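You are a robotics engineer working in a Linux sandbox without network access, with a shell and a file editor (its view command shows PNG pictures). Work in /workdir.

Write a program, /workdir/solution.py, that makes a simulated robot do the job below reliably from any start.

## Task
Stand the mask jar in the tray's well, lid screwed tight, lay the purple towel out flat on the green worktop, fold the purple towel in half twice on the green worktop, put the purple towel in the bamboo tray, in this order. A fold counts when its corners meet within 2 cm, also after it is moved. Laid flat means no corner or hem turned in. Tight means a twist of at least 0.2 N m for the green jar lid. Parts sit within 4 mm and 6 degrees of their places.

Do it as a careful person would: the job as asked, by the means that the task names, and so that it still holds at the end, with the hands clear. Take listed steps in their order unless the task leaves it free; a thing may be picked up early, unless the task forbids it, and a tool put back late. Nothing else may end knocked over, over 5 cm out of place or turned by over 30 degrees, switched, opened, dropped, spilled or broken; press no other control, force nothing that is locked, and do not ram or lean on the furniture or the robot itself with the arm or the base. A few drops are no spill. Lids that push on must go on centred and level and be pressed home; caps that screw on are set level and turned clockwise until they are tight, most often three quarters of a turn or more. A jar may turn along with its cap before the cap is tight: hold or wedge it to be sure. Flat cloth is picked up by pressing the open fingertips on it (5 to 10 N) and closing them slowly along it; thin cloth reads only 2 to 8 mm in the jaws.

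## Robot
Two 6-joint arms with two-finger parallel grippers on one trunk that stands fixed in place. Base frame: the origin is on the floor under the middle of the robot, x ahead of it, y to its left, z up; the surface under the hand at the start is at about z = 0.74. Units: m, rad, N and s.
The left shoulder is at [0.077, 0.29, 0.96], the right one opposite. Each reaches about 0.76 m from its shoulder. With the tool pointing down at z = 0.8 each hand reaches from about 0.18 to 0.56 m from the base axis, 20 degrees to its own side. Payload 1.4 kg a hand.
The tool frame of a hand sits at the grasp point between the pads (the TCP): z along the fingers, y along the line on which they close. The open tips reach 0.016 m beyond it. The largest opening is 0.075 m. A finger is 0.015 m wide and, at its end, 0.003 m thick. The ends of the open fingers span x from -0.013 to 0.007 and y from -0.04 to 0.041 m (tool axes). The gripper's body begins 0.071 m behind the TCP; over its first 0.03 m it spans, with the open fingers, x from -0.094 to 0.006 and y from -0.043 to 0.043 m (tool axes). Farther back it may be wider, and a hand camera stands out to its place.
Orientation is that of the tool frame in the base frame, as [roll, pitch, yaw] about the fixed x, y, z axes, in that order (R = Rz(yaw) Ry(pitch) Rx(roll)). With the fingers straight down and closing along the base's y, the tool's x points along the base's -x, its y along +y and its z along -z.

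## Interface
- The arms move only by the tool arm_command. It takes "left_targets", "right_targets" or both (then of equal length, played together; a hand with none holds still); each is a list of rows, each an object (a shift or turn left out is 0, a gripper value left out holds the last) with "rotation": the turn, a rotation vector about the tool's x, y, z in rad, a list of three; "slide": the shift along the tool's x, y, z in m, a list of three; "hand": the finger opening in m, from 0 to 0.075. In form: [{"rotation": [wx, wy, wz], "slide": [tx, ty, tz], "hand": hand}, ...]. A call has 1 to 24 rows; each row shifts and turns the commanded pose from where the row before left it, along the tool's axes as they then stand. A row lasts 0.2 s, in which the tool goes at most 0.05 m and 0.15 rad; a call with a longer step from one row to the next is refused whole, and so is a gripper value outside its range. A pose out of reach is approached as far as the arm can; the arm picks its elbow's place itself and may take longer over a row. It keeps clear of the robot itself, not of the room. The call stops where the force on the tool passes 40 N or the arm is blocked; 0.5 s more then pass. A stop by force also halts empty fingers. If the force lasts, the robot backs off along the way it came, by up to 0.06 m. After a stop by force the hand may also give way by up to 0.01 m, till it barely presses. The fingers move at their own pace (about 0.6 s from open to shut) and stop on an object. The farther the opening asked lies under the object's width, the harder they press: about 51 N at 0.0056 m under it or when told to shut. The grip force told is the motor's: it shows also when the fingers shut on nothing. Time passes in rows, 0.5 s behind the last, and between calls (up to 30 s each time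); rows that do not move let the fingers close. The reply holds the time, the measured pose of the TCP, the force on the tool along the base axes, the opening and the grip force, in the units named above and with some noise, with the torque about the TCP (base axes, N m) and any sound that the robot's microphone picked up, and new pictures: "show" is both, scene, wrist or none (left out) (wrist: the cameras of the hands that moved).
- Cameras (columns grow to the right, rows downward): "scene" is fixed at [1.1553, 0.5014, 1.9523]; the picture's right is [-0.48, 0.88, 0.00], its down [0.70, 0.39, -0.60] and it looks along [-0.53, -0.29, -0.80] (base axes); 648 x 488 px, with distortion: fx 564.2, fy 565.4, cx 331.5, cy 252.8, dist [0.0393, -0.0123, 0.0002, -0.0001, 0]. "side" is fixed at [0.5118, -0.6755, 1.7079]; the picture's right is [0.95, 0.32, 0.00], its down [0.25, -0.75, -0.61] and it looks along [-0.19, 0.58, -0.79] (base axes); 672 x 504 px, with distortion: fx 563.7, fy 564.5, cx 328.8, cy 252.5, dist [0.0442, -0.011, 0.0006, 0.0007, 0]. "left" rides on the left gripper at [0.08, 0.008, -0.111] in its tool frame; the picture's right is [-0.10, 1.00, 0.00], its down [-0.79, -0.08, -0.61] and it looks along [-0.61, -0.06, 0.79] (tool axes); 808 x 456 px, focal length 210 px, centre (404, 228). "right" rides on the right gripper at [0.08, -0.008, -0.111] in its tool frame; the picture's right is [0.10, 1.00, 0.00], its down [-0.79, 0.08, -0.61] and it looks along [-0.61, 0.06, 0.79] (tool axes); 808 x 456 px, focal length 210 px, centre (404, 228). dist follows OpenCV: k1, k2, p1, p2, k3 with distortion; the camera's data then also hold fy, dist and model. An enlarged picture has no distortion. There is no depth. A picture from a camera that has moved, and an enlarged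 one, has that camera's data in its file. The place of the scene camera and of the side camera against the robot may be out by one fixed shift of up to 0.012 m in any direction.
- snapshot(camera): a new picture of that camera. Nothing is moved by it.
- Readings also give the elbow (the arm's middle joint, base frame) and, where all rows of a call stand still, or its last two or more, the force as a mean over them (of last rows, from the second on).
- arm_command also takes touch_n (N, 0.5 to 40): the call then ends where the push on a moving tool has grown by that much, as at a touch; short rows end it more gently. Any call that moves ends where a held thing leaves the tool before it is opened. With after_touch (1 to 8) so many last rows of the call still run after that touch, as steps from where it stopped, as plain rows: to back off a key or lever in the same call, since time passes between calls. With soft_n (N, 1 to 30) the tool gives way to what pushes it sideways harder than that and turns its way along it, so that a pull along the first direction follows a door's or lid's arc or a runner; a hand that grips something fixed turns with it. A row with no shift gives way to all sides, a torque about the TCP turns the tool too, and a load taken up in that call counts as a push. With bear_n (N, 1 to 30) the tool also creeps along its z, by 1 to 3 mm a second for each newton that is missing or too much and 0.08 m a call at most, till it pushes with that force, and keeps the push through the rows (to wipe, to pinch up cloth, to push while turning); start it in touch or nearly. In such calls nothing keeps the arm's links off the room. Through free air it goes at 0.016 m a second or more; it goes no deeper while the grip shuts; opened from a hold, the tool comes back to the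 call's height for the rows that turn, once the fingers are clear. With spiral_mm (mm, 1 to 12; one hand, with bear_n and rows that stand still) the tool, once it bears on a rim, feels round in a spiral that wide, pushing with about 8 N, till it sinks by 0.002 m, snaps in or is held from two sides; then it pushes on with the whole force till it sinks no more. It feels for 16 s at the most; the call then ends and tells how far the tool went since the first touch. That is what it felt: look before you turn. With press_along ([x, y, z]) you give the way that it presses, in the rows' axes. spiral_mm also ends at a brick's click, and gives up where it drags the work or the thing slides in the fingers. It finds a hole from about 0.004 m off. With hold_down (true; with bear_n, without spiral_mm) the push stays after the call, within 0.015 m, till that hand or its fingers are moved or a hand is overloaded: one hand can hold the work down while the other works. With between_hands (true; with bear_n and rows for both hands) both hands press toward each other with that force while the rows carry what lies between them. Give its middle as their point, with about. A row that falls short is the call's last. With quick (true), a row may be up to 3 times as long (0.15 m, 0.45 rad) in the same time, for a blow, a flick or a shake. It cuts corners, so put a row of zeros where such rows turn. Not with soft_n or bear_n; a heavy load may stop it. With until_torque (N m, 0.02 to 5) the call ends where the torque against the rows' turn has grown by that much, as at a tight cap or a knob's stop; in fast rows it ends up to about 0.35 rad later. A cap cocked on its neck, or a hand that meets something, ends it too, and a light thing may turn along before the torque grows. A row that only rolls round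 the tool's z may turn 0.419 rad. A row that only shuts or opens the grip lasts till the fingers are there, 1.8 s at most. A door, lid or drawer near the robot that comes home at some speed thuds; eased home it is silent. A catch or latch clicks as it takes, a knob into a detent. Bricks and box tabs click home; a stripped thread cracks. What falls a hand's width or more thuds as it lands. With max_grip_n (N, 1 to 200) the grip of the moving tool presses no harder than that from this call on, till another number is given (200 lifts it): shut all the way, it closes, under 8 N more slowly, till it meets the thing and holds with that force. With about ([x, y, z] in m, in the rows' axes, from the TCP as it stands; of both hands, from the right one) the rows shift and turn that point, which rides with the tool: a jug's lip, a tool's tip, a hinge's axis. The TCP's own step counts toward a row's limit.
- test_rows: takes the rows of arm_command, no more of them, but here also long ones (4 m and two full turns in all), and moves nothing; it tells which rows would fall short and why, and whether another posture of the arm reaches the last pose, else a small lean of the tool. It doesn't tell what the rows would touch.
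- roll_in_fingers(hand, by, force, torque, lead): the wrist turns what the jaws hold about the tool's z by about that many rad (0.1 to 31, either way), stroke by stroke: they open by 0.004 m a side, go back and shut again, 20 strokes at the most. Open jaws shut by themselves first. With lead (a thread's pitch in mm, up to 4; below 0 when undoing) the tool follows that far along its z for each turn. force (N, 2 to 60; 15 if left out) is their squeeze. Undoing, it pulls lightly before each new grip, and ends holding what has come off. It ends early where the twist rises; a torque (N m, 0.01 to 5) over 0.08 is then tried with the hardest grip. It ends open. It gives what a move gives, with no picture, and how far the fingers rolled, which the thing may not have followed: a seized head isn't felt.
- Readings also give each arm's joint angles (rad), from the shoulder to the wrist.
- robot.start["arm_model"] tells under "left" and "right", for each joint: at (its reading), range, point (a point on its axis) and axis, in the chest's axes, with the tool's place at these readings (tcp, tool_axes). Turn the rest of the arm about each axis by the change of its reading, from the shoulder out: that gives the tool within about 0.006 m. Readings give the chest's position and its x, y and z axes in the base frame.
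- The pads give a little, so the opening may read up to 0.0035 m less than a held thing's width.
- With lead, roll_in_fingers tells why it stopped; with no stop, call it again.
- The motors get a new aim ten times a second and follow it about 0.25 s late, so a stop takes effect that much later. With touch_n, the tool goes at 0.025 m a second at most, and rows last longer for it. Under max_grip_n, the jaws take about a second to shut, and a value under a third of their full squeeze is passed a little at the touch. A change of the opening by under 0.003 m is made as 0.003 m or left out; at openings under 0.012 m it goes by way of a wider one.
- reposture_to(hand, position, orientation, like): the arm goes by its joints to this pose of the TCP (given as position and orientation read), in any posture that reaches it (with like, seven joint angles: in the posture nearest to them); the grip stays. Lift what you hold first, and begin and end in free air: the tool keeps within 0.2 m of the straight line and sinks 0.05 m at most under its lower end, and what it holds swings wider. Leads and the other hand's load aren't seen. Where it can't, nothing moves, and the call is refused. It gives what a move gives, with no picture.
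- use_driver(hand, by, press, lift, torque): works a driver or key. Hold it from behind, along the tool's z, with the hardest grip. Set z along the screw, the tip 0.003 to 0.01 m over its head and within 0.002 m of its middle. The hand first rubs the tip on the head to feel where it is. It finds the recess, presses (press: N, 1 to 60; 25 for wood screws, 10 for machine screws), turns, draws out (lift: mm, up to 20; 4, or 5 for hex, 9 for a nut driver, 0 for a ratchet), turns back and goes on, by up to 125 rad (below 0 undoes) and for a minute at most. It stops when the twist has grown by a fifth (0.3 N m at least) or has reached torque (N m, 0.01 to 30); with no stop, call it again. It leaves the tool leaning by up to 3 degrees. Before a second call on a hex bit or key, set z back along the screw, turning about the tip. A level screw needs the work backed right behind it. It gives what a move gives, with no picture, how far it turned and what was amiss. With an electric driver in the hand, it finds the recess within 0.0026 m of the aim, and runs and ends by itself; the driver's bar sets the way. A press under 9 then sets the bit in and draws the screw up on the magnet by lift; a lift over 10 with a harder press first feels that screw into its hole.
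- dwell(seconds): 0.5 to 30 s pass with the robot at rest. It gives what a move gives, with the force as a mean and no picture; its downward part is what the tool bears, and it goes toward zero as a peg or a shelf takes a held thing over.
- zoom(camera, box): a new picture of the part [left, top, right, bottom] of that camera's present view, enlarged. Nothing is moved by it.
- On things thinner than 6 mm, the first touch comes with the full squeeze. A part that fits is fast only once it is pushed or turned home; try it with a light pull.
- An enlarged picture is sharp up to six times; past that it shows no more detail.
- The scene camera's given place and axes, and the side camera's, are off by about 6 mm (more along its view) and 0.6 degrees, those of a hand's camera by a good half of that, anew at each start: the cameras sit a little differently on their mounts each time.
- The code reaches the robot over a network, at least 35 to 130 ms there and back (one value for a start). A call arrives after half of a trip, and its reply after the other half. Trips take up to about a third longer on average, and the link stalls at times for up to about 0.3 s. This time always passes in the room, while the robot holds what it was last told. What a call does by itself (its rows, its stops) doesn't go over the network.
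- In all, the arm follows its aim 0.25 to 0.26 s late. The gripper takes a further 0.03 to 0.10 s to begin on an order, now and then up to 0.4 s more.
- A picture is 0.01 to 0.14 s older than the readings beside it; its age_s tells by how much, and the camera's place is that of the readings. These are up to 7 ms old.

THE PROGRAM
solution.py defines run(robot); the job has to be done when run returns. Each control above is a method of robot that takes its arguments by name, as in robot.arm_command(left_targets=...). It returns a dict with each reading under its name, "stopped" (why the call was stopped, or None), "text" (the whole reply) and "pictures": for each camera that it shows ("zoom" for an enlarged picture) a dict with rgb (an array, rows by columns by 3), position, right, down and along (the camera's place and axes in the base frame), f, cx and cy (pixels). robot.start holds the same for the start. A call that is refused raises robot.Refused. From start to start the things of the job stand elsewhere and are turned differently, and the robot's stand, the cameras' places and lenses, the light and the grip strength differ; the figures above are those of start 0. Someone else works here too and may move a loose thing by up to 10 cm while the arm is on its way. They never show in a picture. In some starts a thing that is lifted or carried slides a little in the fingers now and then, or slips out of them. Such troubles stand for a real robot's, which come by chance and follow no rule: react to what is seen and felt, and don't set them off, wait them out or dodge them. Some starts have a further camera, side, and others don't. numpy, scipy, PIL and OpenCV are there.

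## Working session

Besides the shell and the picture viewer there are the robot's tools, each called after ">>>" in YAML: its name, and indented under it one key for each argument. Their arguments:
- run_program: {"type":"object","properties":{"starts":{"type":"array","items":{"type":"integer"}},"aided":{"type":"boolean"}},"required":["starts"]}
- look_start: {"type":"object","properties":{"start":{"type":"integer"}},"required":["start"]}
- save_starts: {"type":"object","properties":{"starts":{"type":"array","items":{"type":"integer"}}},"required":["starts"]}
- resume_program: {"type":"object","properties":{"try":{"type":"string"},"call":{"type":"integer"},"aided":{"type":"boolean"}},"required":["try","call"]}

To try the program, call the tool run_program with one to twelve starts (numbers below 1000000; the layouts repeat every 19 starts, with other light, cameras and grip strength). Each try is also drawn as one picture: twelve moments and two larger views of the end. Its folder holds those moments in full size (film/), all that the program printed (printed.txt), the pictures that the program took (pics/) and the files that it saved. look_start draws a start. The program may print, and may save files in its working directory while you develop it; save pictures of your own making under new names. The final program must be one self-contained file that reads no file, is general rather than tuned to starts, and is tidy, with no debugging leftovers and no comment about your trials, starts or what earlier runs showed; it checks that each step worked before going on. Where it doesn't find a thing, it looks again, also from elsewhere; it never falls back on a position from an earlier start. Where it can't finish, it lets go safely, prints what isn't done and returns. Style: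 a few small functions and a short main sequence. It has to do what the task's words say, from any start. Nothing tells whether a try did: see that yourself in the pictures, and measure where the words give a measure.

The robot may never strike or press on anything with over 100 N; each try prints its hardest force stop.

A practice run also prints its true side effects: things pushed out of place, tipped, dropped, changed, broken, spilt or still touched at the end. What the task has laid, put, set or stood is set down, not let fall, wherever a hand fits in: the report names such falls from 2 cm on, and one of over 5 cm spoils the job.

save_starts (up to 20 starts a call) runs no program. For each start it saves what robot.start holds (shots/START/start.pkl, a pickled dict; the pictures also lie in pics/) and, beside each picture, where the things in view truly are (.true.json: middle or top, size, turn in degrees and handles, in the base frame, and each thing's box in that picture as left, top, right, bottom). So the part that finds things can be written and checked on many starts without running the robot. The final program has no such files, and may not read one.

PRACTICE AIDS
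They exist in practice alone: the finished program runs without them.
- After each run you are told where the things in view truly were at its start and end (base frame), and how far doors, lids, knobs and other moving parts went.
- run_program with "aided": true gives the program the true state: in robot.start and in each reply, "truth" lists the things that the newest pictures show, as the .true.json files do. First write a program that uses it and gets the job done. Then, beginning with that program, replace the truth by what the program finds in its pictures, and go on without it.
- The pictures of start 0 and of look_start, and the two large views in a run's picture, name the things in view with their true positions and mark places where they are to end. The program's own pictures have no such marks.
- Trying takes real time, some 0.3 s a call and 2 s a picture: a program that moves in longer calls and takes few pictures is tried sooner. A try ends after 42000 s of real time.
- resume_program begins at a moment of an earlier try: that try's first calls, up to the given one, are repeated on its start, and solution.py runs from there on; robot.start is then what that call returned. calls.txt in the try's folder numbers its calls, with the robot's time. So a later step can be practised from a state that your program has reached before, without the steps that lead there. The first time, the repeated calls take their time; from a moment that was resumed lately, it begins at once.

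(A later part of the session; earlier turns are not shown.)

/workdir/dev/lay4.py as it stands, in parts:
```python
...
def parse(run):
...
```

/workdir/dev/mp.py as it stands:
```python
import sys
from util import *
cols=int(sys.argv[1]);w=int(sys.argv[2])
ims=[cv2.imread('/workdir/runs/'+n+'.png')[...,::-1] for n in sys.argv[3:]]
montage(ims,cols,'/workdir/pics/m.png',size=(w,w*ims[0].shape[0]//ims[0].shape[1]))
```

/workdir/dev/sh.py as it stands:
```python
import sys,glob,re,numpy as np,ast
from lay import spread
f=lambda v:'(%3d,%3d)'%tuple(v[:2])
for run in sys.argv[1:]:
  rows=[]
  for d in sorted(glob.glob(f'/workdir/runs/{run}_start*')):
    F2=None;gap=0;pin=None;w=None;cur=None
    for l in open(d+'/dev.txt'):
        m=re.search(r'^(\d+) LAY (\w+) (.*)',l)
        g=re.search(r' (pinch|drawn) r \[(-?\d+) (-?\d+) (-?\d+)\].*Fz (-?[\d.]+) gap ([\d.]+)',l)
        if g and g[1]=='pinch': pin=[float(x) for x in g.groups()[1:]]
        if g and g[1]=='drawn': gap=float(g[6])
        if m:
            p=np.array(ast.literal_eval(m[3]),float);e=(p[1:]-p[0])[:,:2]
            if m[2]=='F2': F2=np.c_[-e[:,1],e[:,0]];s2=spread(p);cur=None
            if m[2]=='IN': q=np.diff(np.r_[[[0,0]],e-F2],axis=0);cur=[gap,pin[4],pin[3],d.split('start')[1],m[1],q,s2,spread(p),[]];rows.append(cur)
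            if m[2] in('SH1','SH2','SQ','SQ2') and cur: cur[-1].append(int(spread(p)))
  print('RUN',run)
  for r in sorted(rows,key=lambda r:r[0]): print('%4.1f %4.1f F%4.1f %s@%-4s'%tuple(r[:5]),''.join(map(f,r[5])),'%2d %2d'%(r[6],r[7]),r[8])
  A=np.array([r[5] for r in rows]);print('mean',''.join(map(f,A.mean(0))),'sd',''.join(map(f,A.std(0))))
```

```bash
cd /workdir/dev; python3 lay4.py 120; python3 lay4.py 119; python3 lay4.py 131;  python3 lay4.py 130
```

```text
212 565 0 m  8  8 1.2 | ( -6,  4)( -9,  0)( -3, -2)  9 | ( -5,  1)(-10,  2)(  2, 10) 14 | ( -4,  1)( -9,  1)(  3,  2) 12 594   [ 8 14 19 26]
213 307 0 m 42 40 2.3 | ( -3, 20)( -5, 18)(  4, 17) 20    
213 460 1 m 36 30 4.7 | ( -7,  1)(-16,  0)( -2,-11) 17    
213 695 2 m 10  9 1.3 | ( -6,  4)( -8,  2)(  2, -1) 10 | ( -6,  1)( -8,  1)(  8,  5) 16 | ( -6,  0)( -8,  0)(  8,  3) 16 731   [ 8 13 19 33]
214 268 0 m 22 16 6.7 | ( -3, 21)( -9, 16)(  0, 14) 21    
214 408 1 m 11 10 1.8 | ( -4,  7)( -4,  9)(  7,  5) 11 | ( -6,  3)( -8,  9)(  5, 11) 13 | ( -5,  1)( -6,  2)( 10,  8) 17 437   [ 8 14 20 32]
214 627 0 m  4  3 1.9 | ( -4,  2)( -4,  3)( -3, -1)  5 | ( -4, -4)( -5, -3)(  5,  1) 10 | ( -5, -1)( -6,  0)(  4,  1) 10 656   [ 8 14 19 26]
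215 274 0 m 18  9 6.7 | ( -1, 17)(  0, 19)( 13, 21) 24    
215 406 1 m 17 12 2.7 | (  1, 15)(  5, 18)( 13,  7) 18 | ( -1, -8)( -2, -3)(  8,-12) 14 | ( -2, -8)( -1, -3)( 11,-10) 14 435   [10 15 20 27]
215 675 0 m 27 25 10.5 | ( -4, 16)(-10, 12)(  6,  7) 16    
215 853 1 m 28 16 4.9 | ( -3,  7)( -9, 11)(  7, -7) 24    
215 1022 2 m 15 15 2.7 | ( -7, -4)(-15,  0)( -4, -7) 15 | (-10,-13)(-19, -8)( -3, -4) 20 | ( -9, -6)(-18, -1)( -1,  3) 18 1051   [ 8  9 17 34]
216 280 0 m 23 17 2.6 | (  3, 17)( 10, 18)( 17, 16) 23    
216 451 1 m 16  9 1.8 | ( -3, 14)( -4, 16)(  5, 10) 16 | ( -3, -2)( -5,  4)(  7, 11) 16 | ( -4, -2)( -5,  2)(  8,  2) 13 480   [ 8 13 18 26]
217 256 0 m 12  9 4.7 | ( -5, 11)( -3, 12)(  4,  4) 12    
217 427 1 m 26 16 7.2 | ( -5,  0)( -5,  7)(  8, -1) 15    
217 611 2 m 10  9 1.7 | (  3,  5)(  4,  4)( 10,  6) 11 | (  0, -5)( -1, -3)(  6,  5) 11 | (  0, -5)( -1, -3)(  8,  4) 12 640   [ 8 14 21 30]
218 403 0 m 16  4 3.4 | (  4, 15)(  2, 18)(  6, 17) 18 | ( -3,  6)( -6, 11)( -3, 18) 18    
219 269 0 m 12  9 2.3 | ( -4,  8)( -6,  3)(  4, -1) 12 | ( -5,  0)( -8,-12)(  4,  3) 19 | ( -4,  0)( -8,-13)(  7,  1) 20 312   [ 9 18 23 28]
219 518 0 m 43 36 6.8 | ( -4,  4)(-12, 12)(-16,  4) 16    
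219 688 1 m 13 12 4.2 | ( -8,  7)(-13,  2)( -1,  5) 13 | ( -5, -2)(-12, -6)(  2,  1) 15 | ( -5,  0)(-12, -3)(  3,  2) 15 724   [ 8 15 20 30]
220 462 0 m 12 10 2.5 | ( -2, 12)( -7, 10)(  4,  9) 12 | ( -2,  2)( -8,  1)(  9, 10) 19 | ( -3,  2)( -8,  0)(  9,  4) 17 491   [ 9 15 20 34]
221 369 0 m 24 23 1.6 | ( -2, 23)( -1, 22)(  5, 15) 23    
221 507 1 m 19 17 5.6 | (  7,  9)(  8, 17)( 19,  1) 19    
221 641 2 m 10  8 2.2 | ( -6,  2)( -9, -1)( -6, -8) 10 | ( -5, -8)( -9, -9)( -3,-10) 12 | ( -4, -2)( -9, -3)(  0, -2)  9 670   [ 8 14 19 28]
222 458 0 m 15 15 3.8 | ( -5,  2)(-16,  0)(-12, -5) 16    
222 674 1 m 24  9 9.2 | (  3, 18)(  9, 19)( 16, 11) 21    
222 901 2 m 15 15 1.1 | ( -7,  2)(-16,  2)( -8, -1) 16 | ( -7, -4)(-16, -5)( -2,  1) 16 | ( -8, -1)(-16, -2)(  0,  5) 17 930   [ 8 14 20 30]
223 299 0 m 12 10 1.4 | ( -3,  4)( -5, 10)(  6, 11) 12 | ( -3,  0)( -7, 10)(  9, 19) 22 | ( -3,  0)( -7,  9)(  9, 11) 16 328   [ 8 14 20 27]
223 513 0 m 22 13 1.1 | ( -2,  7)(  6, 20)( 11, 20) 22    
223 742 1 m 17  7 2.7 | ( -4,  7)( -6, 16)(  1, 14) 17 | ( -4,  7)( -7, 20)(  7, 27) 27 | ( -4,  7)( -6, 13)(  8, 13) 15 771   [ 8 13 16 26]
314 354 0 m 11 10 4.4 | ( -1,  5)( -5,  8)(  5,  5) 10 | (-31,-24)(-34,-23)(-21,-15) 41 | (-27, -6)(-32, -5)(-19,  3) 32 388  [-14.  -9.] 17 [ 8 12 20 31]
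314 565 1 m 15 12 6.8 | (  0, 12)(-12,  4)(  3, 10) 16    
314 722 2 m 16 13 1.1 | ( -8,  7)(-13,  9)(  0,  1) 15 | (-10, -7)(-17, -6)( -4,-14) 18 | (-10,  0)(-16,  0)( -4, -4) 16 756  [-2. -1.] 3 [ 9 13 19 32]
317 276 0 m 15 14 1.1 | ( -6,  6)( -2, 10)( 10,  9) 16 | ( -3,-14)( -3,-15)( 11,-13) 17 | ( -2, -6)( -3, -6)( 11, -5) 14 310  [-2. -3.] 4 [24 15 21 26]
317 558 1 m 14 12 1.8 | ( -3,  1)( -6,  2)(  7, -3) 13 | ( -8,-14)(-16,-19)( -6,-25) 25 | ( -9, -5)(-17, -7)( -5, -7) 18 592  [-18.  -6.] 19 [12 16 23 30]
318 343 0 m 18 15 4.0 | (  2,  9)( -7, 13)( 10,  5) 18    
318 561 1 m 15 10 3.2 | (  1,  4)(  4, 15)( 10, 10) 15 | ( -8,-26)( -7,-22)(  1,-29) 29 | ( -9,-10)( -8, -7)(  5, -7) 14 595  [-10. -13.] 17 [27 14 23 28]
319 337 0 m  9  9 1.8 | ( -1,  8)( -4,  7)(  5,  4)  9 | ( -2, -2)( -7, -1)(  7,  0) 14 | ( -1,  0)( -6,  0)(  7,  2) 13 371  [-3. -2.] 4 [ 8 14 19 31]
319 582 1 m  9  7 1.0 | ( -5,  4)( -7,  4)( -3, -4)  8 | (-15,-19)(-19,-20)(-14,-26) 29 | (-17,-11)(-23, -9)(-16,-12) 24 616  [-24. -11.] 26 [20 13 19 28]
319 847 2 m 13 11 6.5 | ( -2, 12)(-10,  8)(  2,  1) 13 | (  1,-20)(-12,-25)(  5,-24) 27 | ( -3, -1)(-14, -4)(  2, -6) 16 881  [-11.  -4.] 12 [ 8 24 27 41]
320 316 0 m 12  9 2.2 | ( -4,  8)( -3, 11)(  4,  8) 11 | ( -2, -9)( -3, -9)( 12, -3) 16 | ( -3, -5)( -5, -5)( 11,  0) 16 350  [-12.  -6.] 14 [ 8 15 21 26]
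320 910 1 m  9  6 1.2 | ( -2,  2)(  1,  9)(  4,  1)  9 | ( -2, -2)(  2,  5)(  8,  0) 10 | ( -2, -3)(  3,  1)(  9,  1) 11 944  [-9. -7.] 11 [ 8 13 23 28]
321 325 0 m 10  6 1.6 | ( -3, 10)( -6,  8)(  0,  1) 10 | ( -3, -9)( -6,-20)(  2,-16) 20 | ( -4,  0)( -5, -3)(  5,  0) 10 359  [-5. -3.] 6 [ 8 14 20 25]
321 545 1 m 13 12 1.1 | ( -3,  9)(  0,  8)( 10,  9) 13 | ( -1,  3)(  1,  4)( 13,  9) 15 | ( -2,  3)(  1,  3)( 12, 11) 16 587  [-16. -11.] 19 [ 8 14 19 31]
322 400 0 m 17 17 7.6 | (  1, 11)( -7,  5)( 10,  9) 17    
322 673 1 m 14 10 1.7 | ( -6, -1)( -7,  4)(  4, -6) 14 | (-11,-14)(-15,-14)( -6,-22) 22 | (-13, -2)(-17, -4)(-11, -6) 17 707  [-20.  -7.] 21 [26 13 18 30]
322 912 2 m 11 11 1.5 | ( -6,  0)(-11,  0)( -7, -3) 11 | ( -9,-16)(-15,-18)(-12,-18) 23 | ( -7, -2)(-14, -5)(-10, -5) 14 954  [-5. -3.] 6 [ 8 13 17 32]
323 286 0 m 46 31 10.1 | ( -8, 21)(  7, 42)(-10, 11) 42    
323 471 1 m 23 17 3.4 | (  4,  3)(  9,  3)( 19,-14) 23    
323 686 2 m 22 12 2.4 | ( -4,  8)(  1, 21)(  9, 20) 21    
323 874 3 m  9  9 1.8 | ( -4,  1)( -5,  6)(  5,  6) 10 | (-35,-26)(-37,-23)(-26,-13) 43 | (-34, -6)(-36, -3)(-24,  5) 36 908  [-15. -11.] 19 [ 8  8 14 31]
324 359 0 m 13 13 5.0 | ( -3,  8)(-11,  3)(  1,  5) 12    
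324 524 1 m  9  9 1.8 | ( -5,  4)( -2,  4)(  4,  1)  9 | (-12,-21)( -9,-15)( -3,-17) 24 | (-12, -6)( -8, -1)(  0, -1) 13 566 SH2 [-6. -7.] 9 [ 8 14 21 26]
325 393 0 m 10  9 5.7 | ( -5,  1)( -9, -5)( -5, -9) 10    
325 553 1 m 27 16 6.6 | ( -5,  2)( -4,  5)(  6, -1) 11    
325 747 2 m 18 16 0.9 | (  4,  7)(  7, 11)( 17,  9) 19 | ( 12,-11)( 13, -8)( 29, -7) 29 | ( 11, -5)( 12, -5)( 24,  6) 24 781  [-2. -3.] 4 [29 20 26 35]
326 369 0 m  8  5 1.3 | ( -5,  4)( -6, -2)( -2, -3)  7 | ( -4, -4)( -6,-11)(  3, -6) 12 | ( -4, -2)( -5, -6)(  5, -2) 10 403  [-5. -3.] 6 [ 8 13 19 29]
326 576 1 m 14 13 0.7 | ( -9, -6)(-14, -4)(-11, -8) 14 | ( -6,-20)(-10,-18)( -7,-24) 25 | ( -6,-10)(-11, -6)( -5,-11) 12 610  [-12.  -7.] 14 [ 8 14 19 26]
327 409 0 m  9  9 2.3 | ( -4,  2)( -7,  0)(  2,  1)  9 | ( -7,-24)(-12,-33)(  1,-29) 35 | ( -9, -5)(-14,-12)( -3, -7) 18 451 SH2 [-15. -17.] 23 [34 20 22 29]
327 590 1 m 25 16 1.7 | ( -5,  0)(-12,  3)(  5,-15) 24    
327 732 2 m 15 13 4.0 | ( -7, 10)(-13,  6)(  0,  0) 14 | ( -5, -7)(-13,-16)( 10,-16) 23 | ( -4, -3)(-12, -9)(  8,-11) 20 766  [-13.  -9.] 16 [ 8 16 19 28]
301 284 0 m 10  9 0.9 | ( -4,  5)(  1, 11)(  5,  8) 11 | ( -1, -3)(  3,  3)( 13,  4) 15 | ( -2, -2)(  3,  0)( 11,  0) 13 326 SH2  [ 8 14 19 25]
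301 541 1 m 15 12 2.4 | ( -6,  5)( -5, 14)(  7, 11) 14 | (-13,-24)(-16,-21)( -7,-23) 27 | (-16,-10)(-16, -7)(-10, -9) 18 583 SH2  [25 16 23 37]
305 335 0 m  8  7 2.2 | (  0, -2)( -1,  5)(  7,  2)  8 | ( -7,-22)(-10,-21)( -2,-20) 23 | (-10, -8)(-12, -8)( -7, -7) 14 377 SH2  [ 8 14 19 25]
305 569 1 m 13 13 1.9 | (  1,  0)(  0, -1)( 14,  2) 14 | ( -2,-16)( -7,-23)(  7,-17) 24 | ( -4, -5)( -9,-11)(  3, -4) 14 619 SH2  [ 8 14 17 28]
307 670 0 m 19 18 6.5 | ( -6,  2)(-20,  3)(-22, -3) 22    
307 834 1 m 17 17 2.1 | ( -8,  3)(-17, -2)(-11, -8) 17    
307 1055 2 m 23 16 1.7 | (  6, 11)( 18, 17)( 13, 10) 24    
307 1220 3 m 11 11 1.7 | ( -2,  6)( -6,  2)(  6,  1) 12 | (-10,-13)(-16,-18)( -2,-15) 24 | (-15, -1)(-15, -5)(-10, -3) 15 1262 SH2  [ 8 12 18 29]
308 342 0 m 11  9 2.2 | ( -2,  8)( -6,  5)(  4, -1) 11 | ( -4, -6)(-10,-13)(  0,-11) 16 | ( -5,  0)( -9, -5)( -2, -1) 10 392 SH2  [ 8 14 19 25]
308 598 1 m  9  8 1.9 | ( -2,  5)( -4,  6)(  4,  3)  8 | ( -7,-20)(-12,-22)( -4,-19) 25 | (-15, -8)(-18,-10)(-12, -6) 20 640 SH2  [16 17 24 31]
311 288 0 m  6  4 2.1 | ( -1,  6)( -3,  3)(  1,  3)  6 | (  0,  1)( -9,-12)( -2,-10) 15 | ( -7,  0)(-17, -6)(-12, -2) 18 338 SH2  [ 8 28 24 41]
311 532 1 m 28 26 2.2 | (  3, 13)( -1, 14)( 12, -2) 20    
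311 709 2 m 15 15 6.1 | ( -6,  7)(-15,  4)(-12,  0) 15 | ( -6,-14)(-20,-23)(-15,-22) 30    
311 946 3 m 18 17 1.8 | (  1,  5)(  2,  6)( 18, -3) 18 | ( -8,-17)( -9,-21)(  4,-30) 30 | (-16, -6)(-17, -6)( -5, -9) 18 988 SH2  [25 18 26 34]
312 265 0 m 18 11 2.9 | ( -5,  9)( -8, 15)(  3, 10) 17    
313 426 0 m 13 13 4.2 | ( -5,  5)(-14,  0)( -7, -1) 14 | ( -3,  0)(-17, -9)( -8, -4) 19 | ( -2,  0)(-11, -2)( -6,  0) 11 468 SH2  [ 8 13 17 24]
314 267 0 m 12 12 5.4 | ( -7,  3)( -9,  2)(  4,  4) 13    
315 358 0 m 21 21 5.7 | ( -2,  9)(-14,  7)(  7,  3) 21    
315 546 1 m 10 10 7.7 | ( -1, -1)( -9, -8)(  3, -4) 12    
315 705 2 m 16 14 4.4 | ( -1,  3)(  0,  1)( 13, -3) 15 | (-10,-18)(-10,-25)(  1,-30) 30 | (-11, -8)(-11,-11)( -2,-17) 17 747 SH2  [ 8 12 23 29]
316 502 0 m 37 37 7.7 | (  1,  8)( -1, -1)( 15,-10) 22    
316 660 1 m 32 32 2.3 | (  0,  9)(-11,  6)( 25,  6) 36    
316 850 2 m 26 26 8.8 | ( -5,  0)(-16,  8)(-22, -2) 22    
316 1008 3 m 24 16 2.5 | (  1,  7)( -6,  8)( 12, -8) 24    Traceback (most recent call last):
  File "/workdir/dev/lay4.py", line 20, in <module>
    print(c['d'],c['nF2'],c['k'],'m %2.0f %2.0f %.1f'%tuple(c['meet']),end=' ')
                                                            ~^^^^^^^^
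KeyError: 'meet'
```

```bash
cd /workdir/runs; ls 121_start301 | head -30; cd ../dev; cat > t_.py <<'E'
from lay4 import *
import numpy as np
R=[]
for run in ('120','130','131'):
    for c in parse(run):
        if 'F1' in c and 'F2' in c:
            p=c['F1'];q=c['F2']
            R.append([*(p[1]-p[0])[:2],*(p[2]-p[3])[:2],*(q[1]-q[0])[:2],*(q[3]-q[2])[:2],*((q[3]+q[2]-q[1]-q[0])/2)[:2]])
R=np.array(R);np.set_printoptions(precision=1,suppress=True,linewidth=150)
print(len(R));print(R.mean(0));print(np.median(R,0));print(R.std(0));print(np.corrcoef(R.T))
print(np.sort(np.hypot(R[:,0],R[:,1]))[-10:],np.sort(np.hypot(R[:,2],R[:,3]))[-10:])
E
python3 t_.py
```

```text
calls.txt
film
film.png
pics
printed.txt
solution.py
86
[ 6.   2.7  7.6 13.3  6.7  2.8 -4.8 -9.   1.9 -0.7]
[  5.    3.    7.5  13.    6.    3.   -4.  -10.    1.2  -1. ]
[5.6 3.6 3.6 4.1 5.8 3.4 5.7 6.4 5.3 6.1]
[[ 1.  -0.4  0.1 -0.1  1.  -0.4 -0.1  0.   0.5 -0.4]
 [-0.4  1.   0.  -0.2 -0.3  0.9  0.1  0.1 -0.2  0.6]
 [ 0.1  0.   1.   0.5  0.1  0.1 -0.5  0.4  0.2  0.1]
 [-0.1 -0.2  0.5  1.  -0.1 -0.1 -0.5  0.6  0.1  0.1]
 [ 1.  -0.3  0.1 -0.1  1.  -0.3 -0.1 -0.   0.5 -0.3]
 [-0.4  0.9  0.1 -0.1 -0.3  1.   0.   0.2 -0.2  0.6]
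 [-0.1  0.1 -0.5 -0.5 -0.1  0.   1.  -0.2  0.1  0. ]
 [ 0.   0.1  0.4  0.6 -0.   0.2 -0.2  1.   0.2  0.3]
 [ 0.5 -0.2  0.2  0.1  0.5 -0.2  0.1  0.2  1.  -0.4]
 [-0.4  0.6  0.1  0.1 -0.3  0.6  0.   0.3 -0.4  1. ]]
[14.9 15.  15.8 15.8 17.5 17.5 18.  19.4 21.1 21.5] [19.8 19.9 22.5 22.8 22.8 23.3 23.6 26.2 27.7 35.6]
```

```bash
cd /workdir/dev; python3 sh.py 130 119 | cut -c1-150; grep -h "LAY SH[12]" ../runs/130_start*/dev.txt | python3 -c "
import sys,re,ast,numpy as np
for l in sys.stdin:
    m=re.search(r'^(\d+) LAY (\w+) (.*)',l);p=np.array(ast.literal_eval(m[3]));print(m[1],m[2],(p[1:]-p[0])[:,:2].tolist())
"
```

```text
RUN 130
 7.4 11.2 F 8.8 311@308  (  1, -5)( -7,-10)(  3,  2)  6 15 [13, 18, 18]
 8.8 12.7 F11.4 315@725  ( -9,-21)( -1, -5)( -2, -1) 15 30 [15, 17, 17]
 9.2 12.5 F11.9 305@589  ( -3,-16)( -4, -6)(  0,  3) 14 24 [16, 17, 14]
 9.6 10.9 F10.4 311@729  (  0,-21)( -5, -6)(  2,  5) 15 30 []
10.2 13.9 F10.8 311@966  ( -9,-22)( -2, -5)( -3,  0) 18 30 [15, 18, 18]
11.3 13.7 F12.4 307@1240 ( -8,-19)( -2, -1)(  2,  4) 12 24 [14, 15, 15]
12.6 15.0 F11.9 308@362  ( -2,-14)( -2, -4)(  0,  8) 11 16 [11, 10, 10]
12.7 14.0 F 8.8 313@446  (  2, -5)( -5, -4)(  2,  6) 14 19 [16, 11, 11]
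13.1 16.9 F 9.6 301@304  (  3, -8)( -1,  0)(  6,  4) 11 15 [14, 13, 13]
15.0 18.0 F 9.9 308@618  ( -5,-25)( -3, -3)(  0,  6)  8 25 [15, 20, 20]
16.4 18.2 F 8.2 301@561  ( -7,-29)( -4, -6)( -3,  1) 14 27 [18, 18, 18]
16.5 18.5 F10.0 305@355  ( -7,-20)( -2, -6)(  0,  4)  8 23 [12, 14, 14]
mean ( -3,-17)( -3, -4)(  0,  3) sd (  4,  7)(  1,  2)(  2,  2)
RUN 119
 8.4 12.3 F 8.7 211@782  ( -5,-12)( -1, -4)( 15, 13) 16 22 [21, 21]
 8.6 10.6 F10.6 210@567  ( -5,-11)(  1,  1)(  4, 10) 13 17 [17, 17]
 9.3 12.5 F10.8 210@928  ( 11,-18)( -4, -1)(  3,  9) 12 25 [15, 19]
10.0 12.1 F10.8 201@714  (  0, -8)( -2,  1)( 10, 17) 21 25 [23, 22]
10.0 16.0 F13.4 206@714  (  0,-10)( -1,  2)(  4, 10) 12 14 [14, 14]
10.2 11.8 F12.0 205@920  ( -2,-18)( -8,  1)(  3,  8) 18 21 [22, 20]
10.4 11.6 F 9.7 203@717  (  6,-19)( -1,  1)(  5,  8) 20 19 [15, 17]
10.4 12.9 F 8.6 211@540  ( -2,-12)( -2, -2)(  1,  7) 14 14 [16, 18]
11.0 13.9 F12.3 202@579  ( -1, -9)(  0,  4)(  1,  3) 11 12 [12, 13]
11.1 14.5 F 8.8 205@567  (  0, -3)( 11, 11)( -5,  3) 26 38 [32, 24]
11.6 14.6 F10.8 209@702  ( -2, -6)( -2,  2)(  2,  7) 12 15 [16, 15]
11.8 14.6 F10.2 208@788  ( -3, -6)(  0,  1)(  0,  7) 15 17 [15, 16]
11.9 12.5 F10.9 200@504  ( -2, -8)( -1,  9)(  2,  9) 13 21 [17, 15]
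12.6 14.0 F10.2 208@516  ( -3,-13)( -4, 10)(  1, 10) 19 24 [16, 14]
12.7 14.4 F 9.5 204@780  ( -7,-22)( -2,  2)( -2, -1) 19 16 [16, 17]
12.7 13.4 F 9.0 206@494  ( -6,-13)(  0, 15)(  4,  7) 40 43 [37, 19]
13.2 16.8 F10.1 200@822  (  0, -8)( -1,  3)(  2,  3) 17 19 [19, 19]
13.6 16.0 F 8.0 203@466  ( -3, -8)( -4,  0)(  2,  9) 11  7 [8, 11]
14.4 16.3 F 8.1 202@815  ( -5,-15)( -5, -1)(  6, 11) 17 14 [14, 14]
14.5 16.7 F11.1 207@599  ( -3, -9)( -2,  5)(  1,  6) 14  8 [10, 16]
mean ( -1,-11)( -1,  3)(  2,  7) sd (  3,  4)(  3,  4)(  4,  3)
312 SH1 [[0, -2], [4, 0], [14, 0]]
320 SH2 [[-2, -2], [3, 0], [11, 0]]
569 SH1 [[-13, -13], [-16, -9], [-6, -10]]
577 SH2 [[-16, -10], [-16, -7], [-10, -9]]
363 SH1 [[-8, -7], [-11, -5], [-2, -5]]
371 SH2 [[-10, -8], [-12, -8], [-7, -7]]
597 SH1 [[-4, -8], [-9, -14], [6, -8]]
605 SH2 [[-4, -9], [-9, -15], [3, -10]]
1248 SH1 [[-10, -1], [-12, -3], [2, 0]]
1256 SH2 [[-15, -1], [-15, -5], [-10, -3]]
378 SH1 [[-3, -1], [-7, -5], [4, -1]]
386 SH2 [[-5, 0], [-9, -5], [-2, -1]]
626 SH1 [[-6, -9], [-11, -11], [-2, -7]]
634 SH2 [[-15, -8], [-18, -10], [-12, -6]]
324 SH1 [[-1, 0], [-12, -7], [-5, -2]]
332 SH2 [[-7, 0], [-17, -6], [-12, -2]]
974 SH1 [[-9, -7], [-11, -7], [4, -9]]
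982 SH2 [[-16, -6], [-17, -6], [-5, -9]]
454 SH1 [[-2, 0], [-16, -1], [-7, 0]]
462 SH2 [[-2, 0], [-11, -2], [-6, 0]]
733 SH1 [[-7, -3], [-6, -7], [6, -12]]
741 SH2 [[-11, -8], [-11, -11], [-2, -17]]
```

```bash
cd /workdir/runs; ls 131_start*/k*.png | head -30; cd ../dev; python3 mp.py 3 520 131_start325/k781 131_start314/k388 131_start323/k908 131_start314/k756 131_start319/k371 131_start327/k766
```

```text
131_start314/k387.png
131_start314/k755.png
131_start317/k309.png
131_start317/k591.png
131_start318/k594.png
131_start319/k370.png
131_start319/k615.png
131_start319/k880.png
131_start320/k349.png
131_start320/k943.png
131_start321/k358.png
131_start321/k586.png
131_start322/k706.png
131_start322/k953.png
131_start323/k907.png
131_start324/k565.png
131_start325/k780.png
131_start326/k402.png
131_start326/k609.png
131_start327/k450.png
131_start327/k765.png[ WARN:0@0.007] global loadsave.cpp:275 findDecoder imread_('/workdir/runs/131_start325/k781.png'): can't open/read file: check file path/integrity
Traceback (most recent call last):
  File "/workdir/dev/mp.py", line 4, in <module>
    ims=[cv2.imread('/workdir/runs/'+n+'.png')[...,::-1] for n in sys.argv[3:]]
         ~~~~~~~~~~~~~~~~~~~~~~~~~~~~~~~~~~~~~^^^^^^^^^^
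TypeError: 'NoneType' object is not subscriptable
```

View /workdir/pics/m.png

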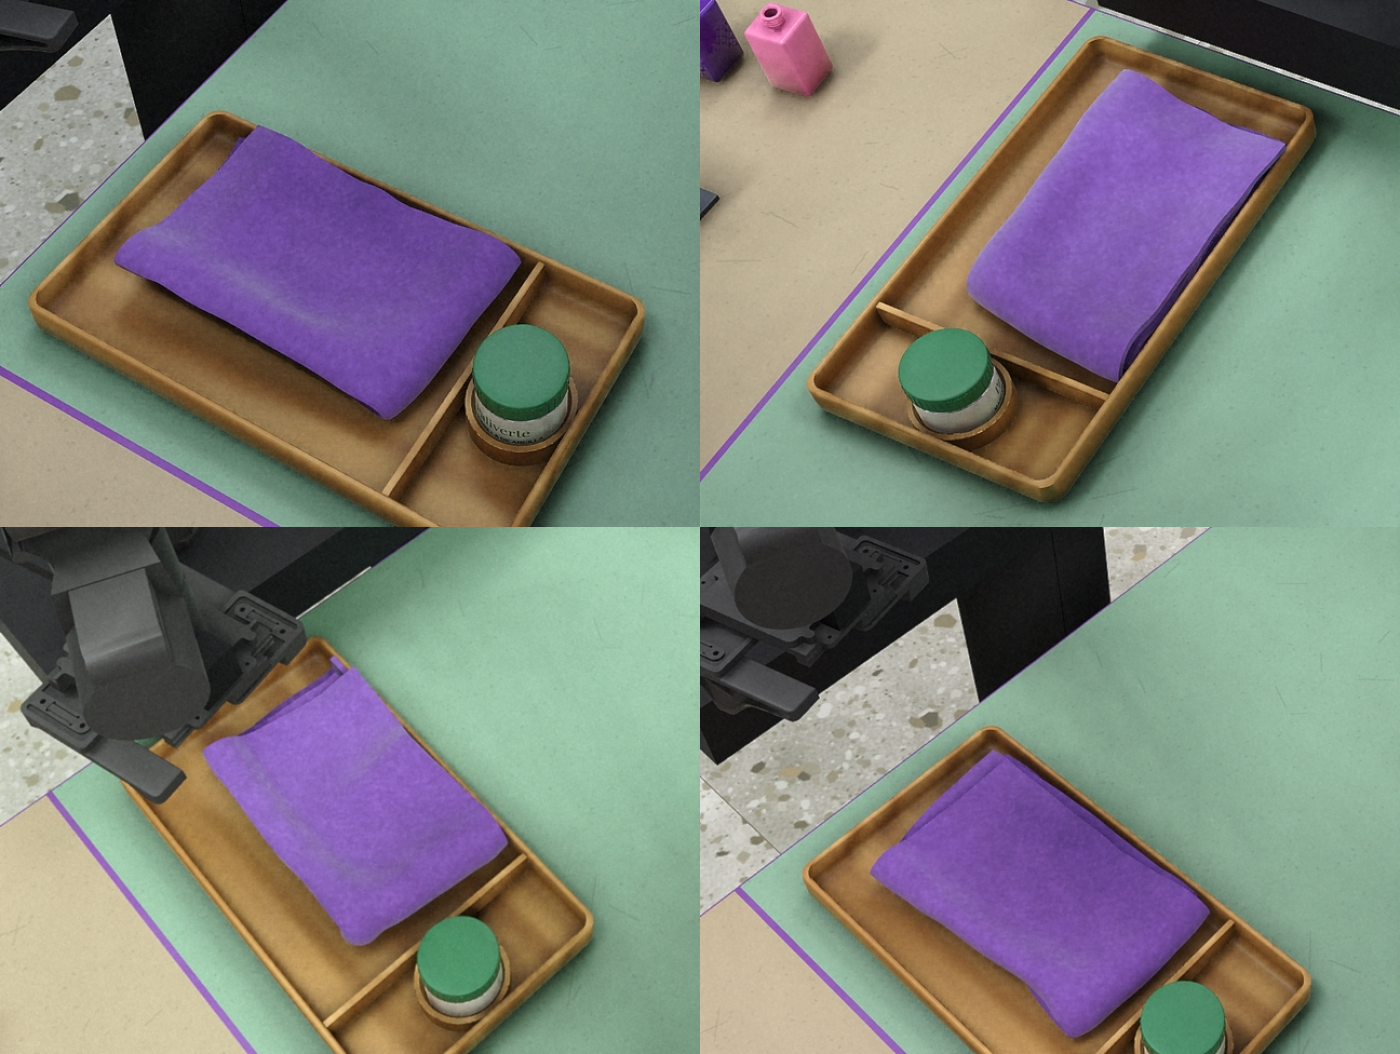

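```bash
cd /workdir/dev; python3 mp.py 3 520 131_start325/k780 131_start314/k387 131_start323/k907 131_start314/k755 131_start319/k370 131_start327/k765
```

```text
(no output)
```

View /workdir/pics/m.png

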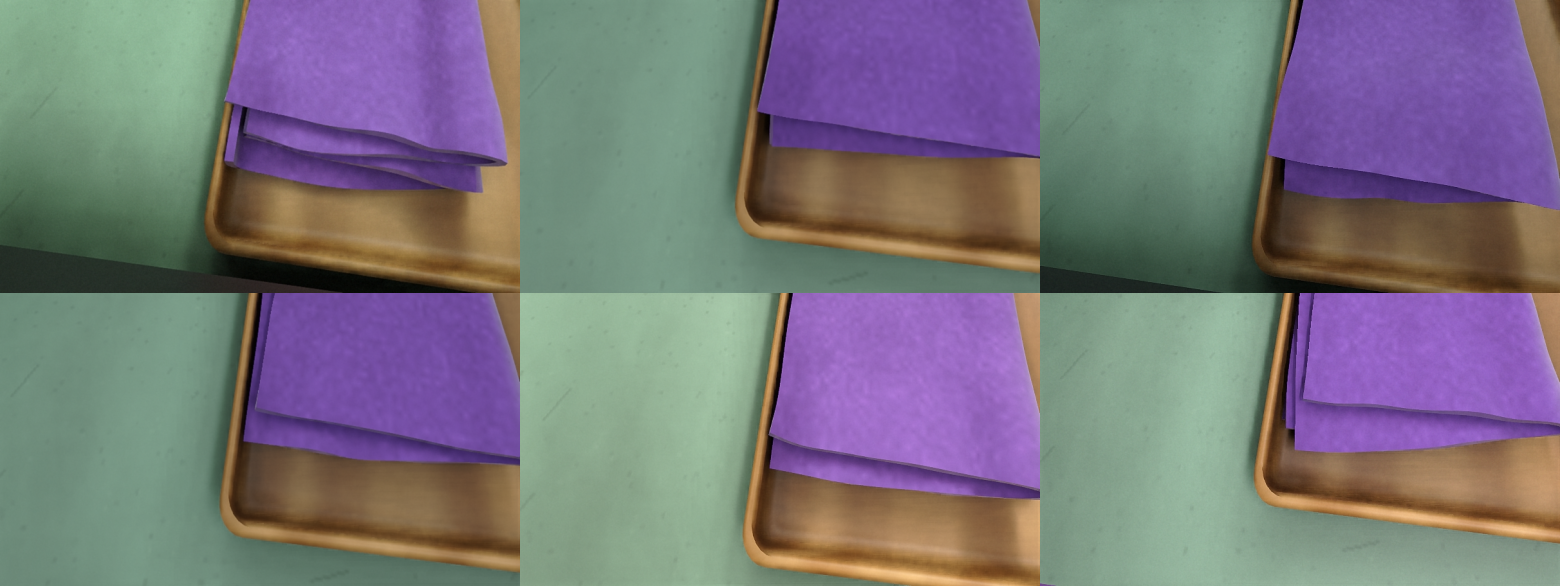

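```bash
cd /workdir/dev; grep -n "def keep" -A8 harness.py; grep -n "^class Grid" -A32 parts/b_vision.py; grep -n "^class Shape" -A110 parts/e_towel.py; ls ../runs/131_start325 | head -40; cat lib.py | head -40
```

```text
50:def keep(name, v):
51-    d = dict(rgb=v.rgb, focal=v.focal, centre=v.centre, place=v.place, axes=v.axes, colour=v.arm.colour, arm=v.arm.side if v.arm else None)
52-    pickle.dump(d, open(name + '.view', 'wb'))
53-def tell(b, arm, tag=''):
54-    r = b.reply; s = arm.side
55-    say(b.robot.n, tag, 't', r['t'], 'p', (arm.pose[0] - TOP * UP) * 1e3, 'F', r.get(s + '_mean force', r[s + '_wrist_force']), 'Tq', r[s + '_wrist_torque'], 'gap', r[s + '_finger_gap'], r[s + '_grip_force'], 'miss', (arm.measured[0] - arm.aim[0]) * 1e3)
56-def box(c,r,h): return np.array([[c[0]+i*r,c[1]+j*r,TOP+k*h] for i in(-1,1) for j in(-1,1) for k in(0,1)])
57-def towel(b,tag=''):
58-    t=b.robot.truth['purple towel'];c=mine(b,t['own_corners'])
--
179:def keep_all(name,views):
180-    pickle.dump([dict(rgb=v.rgb, focal=v.focal, centre=v.centre, place=v.place, axes=v.axes, colour=v.arm.colour, arm=v.arm.side) for v in views],open(name+'.pkl','wb'))
181-TR={'n':0,'b':None}
182-def mosaic(b,shape,views,name):
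183-    g=Grid((.17,-.33),(.75,.4),.0012);acc=np.zeros(g.shape+(3,));W=np.zeros(g.shape)
184-    for v in views:
185-        w=g.warp(v,v.clear&(v.beside_hand()>0),.004)**4/(1e-3+(norm(g.points-v.place[:2])/(v.place[2]-TOP))**2+.1)**6+1e-12*g.warp(v,v.clear,.004)
186-        acc+=w[...,None]*g.warp(v,v.rgb,.004);W+=w
187-    I=np.clip(acc/np.maximum(W,1e-20)[...,None]*1.2,0,255).astype(np.uint8)
66:class Grid:
67-    """A map of the worktop's plane as an array: rows along x, columns along y."""
68-
69-    def __init__(self, low=(0.05, -0.65), high=(1.0, 0.7), cell=0.002):
70-        self.low, self.cell = np.array(low), cell
71-        self.shape = tuple(np.ceil((np.array(high) - low) / cell).astype(int))
72-        self.points = self.place(np.moveaxis(np.indices(self.shape), 0, -1))
73-
74-    def place(self, index):
75-        return self.low + self.cell * np.asarray(index)
76-
77-    def index(self, place):
78-        return (np.asarray(place)[..., :2] - self.low) / self.cell
79-
80-    def read(self, image, places):
81-        return sample(image, self.index(places)[..., ::-1])
82-
83-    def warp(self, view, image, height=0.0):
84-        pixels = view.pixels(np.dstack([self.points, np.full(self.shape, TOP + height)])).astype(np.float32)
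85-        return cv2.remap(image.astype(np.float32), pixels, None, cv2.INTER_LINEAR)
86-
87-    def share(self, views, test, height=0.0):
88-        """For each cell, the share of the views that see it in which it passes the test, and their number."""
89-        passed, seen = np.zeros(self.shape), np.zeros(self.shape)
90-        for view in views:
91-            passed += self.warp(view, test(view) & view.clear, height)
92-            seen += self.warp(view, view.clear, height)
93-        return passed / np.maximum(seen, 0.5), seen
94-
95-
96-def worktop_colour(views):
97-    """The commonest chroma of what lies in front of the robot."""
98-    points = Grid((0.3, -0.15), (0.7, 0.38), 0.01).points.reshape(-1, 2)
14:class Shape:
15-    """The part of the worktop that the towel covers, as some views show it."""
16-
17-    def __init__(self, body, views, height=0.004, grid=Grid(cell=0.0015)):
18-        towel = sum(grid.warp(view, is_towel(view) & view.clear, height) for view in views)
19-        bare = sum(grid.warp(view, is_worktop(view) | is_tray(view), height) for view in views)
20-        mask = (towel > 0.5) & (towel > 2.5 * bare - 0.5) & (body.worktop.room(grid.points) > 0.006)
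21-        self.grid, self.mask = grid, ndimage.binary_fill_holes(largest(ndimage.binary_opening(mask)))
22-        self.doubt = 4 * towel * bare / np.maximum(towel + bare, 1) ** 2
23-        self.points = grid.points[self.mask]
24-        self.outline = grid.points[self.mask & ~ndimage.binary_erosion(self.mask)]
25-        self.share = len(self.points) * grid.cell ** 2 / (LENGTH * WIDTH)
26-        if len(self.points) < 100:
27-            raise Missing("the towel was not found")
28-
29-    def tip(self, way):
30-        """The point that lies farthest along a way."""
31-        reach = self.points @ toward(way)
32-        return self.points[(reach > reach.max() - 0.001) & (norm(self.points - self.points[reach.argmax()]) < 0.02)].mean(0)
33-
34-    def bulk(self, tip, radius=0.05):
35-        """How wide the band round a tip is on which the views disagree: the thicker the cloth lies, the wider."""
36-        return self.doubt[norm(self.grid.points - tip) < radius].sum() * self.grid.cell ** 2 / (2 * radius)
37-
38-    def size(self):
39-        return np.sort(norm(np.diff(box_round(self.outline)[:3], axis=0)))
40-
41-    def wedge(self, tip, radius=0.05):
42-        """The way from a tip into the cloth, and half the angle that the cloth fills there."""
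43-        points = self.points[norm(self.points - tip) < radius]
44-        return heading(points.mean(0) - tip), len(points) * (self.grid.cell / radius) ** 2
45-
46-    def inside(self, point, margin):
47-        """The nearest point that lies well within the cloth."""
48-        depth = ndimage.distance_transform_edt(self.mask) * self.grid.cell
49-        points = self.grid.points[depth >= min(margin, depth.max())]
50-        return points[norm(points - point).argmin()]
51-
52-    def rectangle(self, size):
53-        """The corners and the turn of the rectangle of this size whose sides best follow the outline."""
54-        fits = []
55-        for angle in np.radians(np.arange(-90, 90, 2)):
56-            axes = turn([0, 0, angle])[:2, :2]
57-            local = self.outline @ axes
58-            for corner in CORNERS:
59-                middle = corner * (np.percentile(corner * local, 95, axis=0) - np.divide(size, 2))
60-                beyond = (abs(local - middle) - np.divide(size, 2)).max(1)
61-                score = np.exp(-(beyond / 0.012) ** 2).mean() - 2 * (beyond > 0.02).mean()
62-                fits.append((score, (middle + CORNERS * size / 2) @ axes.T, angle))
63-        return max(fits, key=lambda fit: fit[0])[1:]
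64-
65-    def corner(self, way, near=0.035, far=0.1):
66-        """Where the two edges that run toward the tip along a way would meet."""
67-        tip = self.tip(way)
68-        offsets = self.outline - tip
69-        ring, side = (norm(offsets) > near) & (norm(offsets) < far), offsets @ toward(way + np.pi / 2) > 0
70-        normals, levels = [], []
71-        for points in self.outline[ring & side], self.outline[ring & ~side]:
72-            if len(points) < 10:
73-                return tip + 0.03 * toward(way)
74-            normals.append(np.linalg.svd(points - points.mean(0), full_matrices=False)[2][1])
75-            levels.append(normals[-1] @ points.mean(0))
76-        return np.linalg.lstsq(normals, levels, rcond=0.2)[0] if abs(np.dot(*normals)) < 0.5 else tip + 0.03 * toward(way)
77-
78-    def survey(self):
79-        """For the towel spread out: its turn, its four tips, and how much is missing at each."""
80-        ideal, angle = self.rectangle((WIDTH, LENGTH))
81-        ways = angle + np.arctan2(*CORNERS.T[::-1])
82-        tips = np.array([self.tip(way) for way in ways])
83-        blunt = np.array([(self.corner(way) - tip) @ toward(way) for way, tip in zip(ways, tips)])
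84-        return angle, ideal, tips, np.maximum(blunt, norm(ideal - tips) - 0.025)
85-
86-
87-def see_towel(body, height=0.004):
88-    look_round(body)
89-    shape = Shape(body, body.views, height)
90-    trace("shape", shape, body.views)
91-    return shape
92-
93-
94-def holds_cloth(arm):
95-    return 0.0015 < arm.gap < 0.028
96-
97-
98-def postures(body, arm, points, yaw, slack=0.0, pitch=0.0):
99-    """The axes with which the hand can work at points of the worktop; first those nearest to a yaw and a pitch."""
100-    tries = [(abs(lean - pitch) + 0.8 * abs(swing), lean, yaw + swing) for lean in np.arange(-0.6, 0.81, 0.1)
101-             for swing in np.arange(-slack, slack + 0.01, 0.15)]
102-    for _, pitch, yaw in sorted(tries):
103-        axes = facing(yaw, pitch)
104-        if body.fits(arm, *((at(point + by * toward(outward(arm, point)), height), axes)
105-                            for point in np.reshape(points, (-1, 2)) for by, height in ((0.01, 0.05), (0, 0.018)))):
106-            yield axes
107-
108-
109-def reaching(body, arm, points, yaw, slack=0.0, pitch=0.0):
110-    return choose(postures(body, arm, points, yaw, slack, pitch), "reach the towel")
111-
112-
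113-def fingertips(point, height, axes):
114-    """The tool's pose at which the middle between the fingertips lies at this height over a point."""
115-    return at(point, height) - TIP * axes[:, 2], axes
116-
117-
118-def pressing(arm, point, axes, force, layers=1):
119-    """The pose that presses the fingertips on the cloth; it lies deeper after a pinch that has missed."""
120-    return fingertips(point, 0.002 + LAYER * (layers - min(arm.misses, 3)) - arm.give(point, force), axes)
121-
122-
123-def press_on(body, spots, opening, force, layers=1):
124-    """Presses the open fingertips on the cloth at each hand's point and axes."""
c311.png
c311.true
c311.view
c313.png
c313.true
c313.view
c319.png
c319.true
c319.view
c321.png
c321.true
c321.view
c325.png
c325.true
c325.view
c327.png
c327.true
c327.view
c329.png
c329.true
c329.view
c331.png
c331.true
c331.view
c334.png
c334.true
c334.view
c336.png
c336.true
c336.view
c338.png
c338.true
c338.view
c340.png
c340.true
c340.view
c351.png
c351.true
c351.view
c357.png
"""Close the mask jar and stand it in the tray's well; spread the towel, fold it twice and lay it in the tray."""
from contextlib import suppress
from functools import cached_property
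from itertools import combinations

import cv2
import numpy as np
from scipy import ndimage
from scipy.spatial.transform import Rotation

TOP = 0.74                      # height of the worktop
BAR = 0.15                      # how far forward the robot's own frame reaches
TIP = 0.016                     # how far the fingertips reach beyond the TCP
OPEN = 0.075
JOINTS = [0, 1, 3, 4, 5, 6]     # the readings that belong to real joints
STRAIGHTEST = 0.55              # the least elbow reading that is used
UP = np.array([0.0, 0.0, 1.0])
CORNERS = np.array([[-1, -1], [1, -1], [1, 1], [-1, 1]])        # near right, far right, far left, near left
CAMERA = np.array([0.08, 0.0, -0.111])      # in the tool's axes, like the corners of the gripper's body, camera and wrist
HAND = np.array([[x, side * y, z] for side in (-1, 1) for x, y, z in (
    (-0.096, 0.05, -0.07), (-0.096, 0.05, -0.11), (0.1, 0.03, -0.098), (0.1, 0.03, -0.13), (-0.08, 0.03, -0.24))])


class Failed(Exception):
    """A step could not be done."""


class Missing(Failed):
    """A thing was not found."""


# ---------------------------------------------------------------- geometry

def turn(vector):
    return cv2.Rodrigues(np.asarray(vector, float))[0]


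def turn_between(first, second):
    return Rotation.from_matrix(second @ first.T).as_rotvec()
```

```bash
cd /workdir/dev; sed -n 1,65p parts/b_vision.py; grep -l "\.view" *.py | head; cat util.py | head -50; sed -n 1,13p parts/e_towel.py
```

```text
# ---------------------------------------------------------------- pictures

HAND_OUTLINE = np.array([[-0.34, -0.21], [0.36, -0.21], [0.93, 0.36], [0.7, 0.9], [0.5, 1.2], [-0.5, 1.2],
                         [-0.75, 0.8], [-0.96, 0.34]])       # where a hand's camera sees its own gripper
GREY = np.array([-0.21, -0.14])                              # the tint of white, grey and black things


def chroma(rgb, blur=0.8):
    """Log ratios of green to red and to blue: they hardly change with shade."""
    logs = np.log(cv2.GaussianBlur(rgb.astype(np.float32), (0, 0), blur) + 8)
    return logs[..., 1:2] - logs[..., 0::2]


class View:
    """A picture of a hand's camera, with that camera's true pose."""

    def __init__(self, picture, arm):
        self.rgb, self.arm, self.joints = picture["rgb"], arm, arm.joints
        self.focal, self.centre = picture["f"], np.array([picture["cx"], picture["cy"]]) - 0.5
        self.given = (np.array(picture["position"], float),
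                      square_up(np.c_[picture["right"], picture["down"], picture["along"]]))
        self.place, self.axes = self.posed(arm.errors)

    def posed(self, errors):
        return self.arm.corrected(self.joints, *self.given, errors, mount=True)

    @cached_property
    def tint(self):
        """Chroma against the worktop's."""
        return chroma(self.rgb) - self.arm.colour

    def pixels(self, points):
        seen = (np.asarray(points, float) - self.place) @ self.axes
        return self.centre + self.focal * seen[..., :2] / np.maximum(seen[..., 2:], 1e-3)

    def rays(self, pixels):
        flat = (np.asarray(pixels, float) - self.centre) / self.focal
        return np.concatenate([flat, np.ones_like(flat[..., :1])], -1) @ self.axes.T

    def beside_hand(self):
        mask = np.ones(self.rgb.shape[:2], np.uint8)
        cv2.fillPoly(mask, [np.round(self.centre + self.focal * HAND_OUTLINE).astype(np.int32)], 0)
        return mask

    def beside_frame(self):
        """Where the robot's own frame doesn't hide the worktop."""
        rays = self.rays(np.moveaxis(np.indices(self.rgb.shape[:2])[::-1], 0, -1))
        drop = max(self.place[2] - TOP - 0.05, 0)
        return (self.place[0] - BAR - 0.005) * -rays[..., 2] + drop * rays[..., 0] > 0

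    @cached_property
    def clear(self):
        """Where the picture shows something other than the black parts of the robot."""
        dark = cv2.GaussianBlur(self.rgb, (0, 0), 1).max(2) < 95
        dark &= norm(self.tint - GREY) < 0.25
        dark = cv2.morphologyEx(dark.astype(np.uint8), cv2.MORPH_OPEN, np.ones((3, 3)))
        return cv2.dilate(dark, np.ones((5, 5))) == 0


def sample(image, pixels, outside=0.0):
    return ndimage.map_coordinates(image.astype(np.float32), [pixels[..., 1], pixels[..., 0]], order=1, cval=outside)


bench.py
ck.py
exp42.py
exp43.py
exp51.py
exp52.py
exp53.py
exp55.py
exp57.py
exp67.py
import json,pickle,numpy as np,cv2
def load(i): return pickle.load(open(f'/workdir/shots/{i}/start.pkl','rb'))
def truth(i):
    d={}
    for c in ['scene','side','left','right']:
        try: t=json.load(open(f'/workdir/shots/{i}/pics/000_{c}.true.json'))
        except FileNotFoundError: continue
        for k in t['things']: d.setdefault(k['name'],k)
    return d
def proj(p,X):
    X=np.atleast_2d(np.asarray(X,float))-np.asarray(p['position'])
    x=X@np.asarray(p['right']);y=X@np.asarray(p['down']);z=X@np.asarray(p['along'])
    x=x/z;y=y/z
    if 'dist' in p:
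        k1,k2,p1,p2,k3=p['dist'];r=x*x+y*y;s=1+k1*r+k2*r*r+k3*r**3
        x,y=x*s+2*p1*x*y+p2*(r+2*x*x),y*s+p1*(r+2*y*y)+2*p2*x*y
    u=np.c_[p['cx']+p['f']*x,p['cy']+p.get('fy',p['f'])*y]
    u[z<0.01]=np.nan
    return u
def montage(ims,cols,path,size=None):
    if size: ims=[cv2.resize(i,size,interpolation=cv2.INTER_AREA) for i in ims]
    H=max(i.shape[0] for i in ims);W=max(i.shape[1] for i in ims)
    rows=(len(ims)+cols-1)//cols
    m=np.zeros((H*rows,W*cols,3),np.uint8)
    for j,i in enumerate(ims):
        if i.ndim==2: i=np.dstack([i]*3)
        m[(j//cols)*H:(j//cols)*H+i.shape[0],(j%cols)*W:(j%cols)*W+i.shape[1]]=i
    cv2.imwrite(path,m[:,:,::-1])
def lview(path):
    import lib
    d=pickle.load(open(path,'rb'));v=lib.View.__new__(lib.View);v.__dict__.update(d);return v

def lviews(path):
    import lib
    out=[]
    for d in pickle.load(open(path,'rb')):
        v=lib.View.__new__(lib.View);v.__dict__.update(d);out.append(v)
    return out
def lstate(run,n=8):
    import lib
    st=pickle.load(open(f'/workdir/runs/{run}/state_{n}.pkl','rb'));b=lib.Body.__new__(lib.Body)
    b.left,b.right=b.arms=lib.Arm.__new__(lib.Arm),lib.Arm.__new__(lib.Arm)
    for a,d in zip(b.arms,st['arms']): a.__dict__.update(d)
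    b.worktop=lib.Worktop(st['top']);b.truth=st['truth'];c,mid,yaw=st['extra']['gauge']
    def mine(p):
        p=np.array(p,float);o=p.copy();o[...,:2]=(p[...,:2]-c+mid)@lib.turn([0,0,yaw])[:2,:2].T;return o
    b.mine=mine;return b

import types
def fix(v):


# ---------------------------------------------------------------- seeing and pinching the towel

LENGTH, WIDTH = 0.435, 0.275
STRIP, PACKET = np.array([0.143, 0.445]), np.array([0.145, 0.228])     # what the towel covers when folded once and twice
HOLLOW = np.array([0.261, 0.18])                                       # the inside of the tray's big compartment
MEET = 0.02                     # how near the corners of a fold have to come
LAYER = 0.003                   # how much higher the pressed fingertips stay for each layer of cloth
LAYING = [(0, 1.06), (0.02, 0.95), (0.25, 0.84), (0.5, 0.65), (0.75, 0.38),
          (1, 0.07)]            # the hands' way in laying the towel out, as shares of their travel and of the hanging length
```

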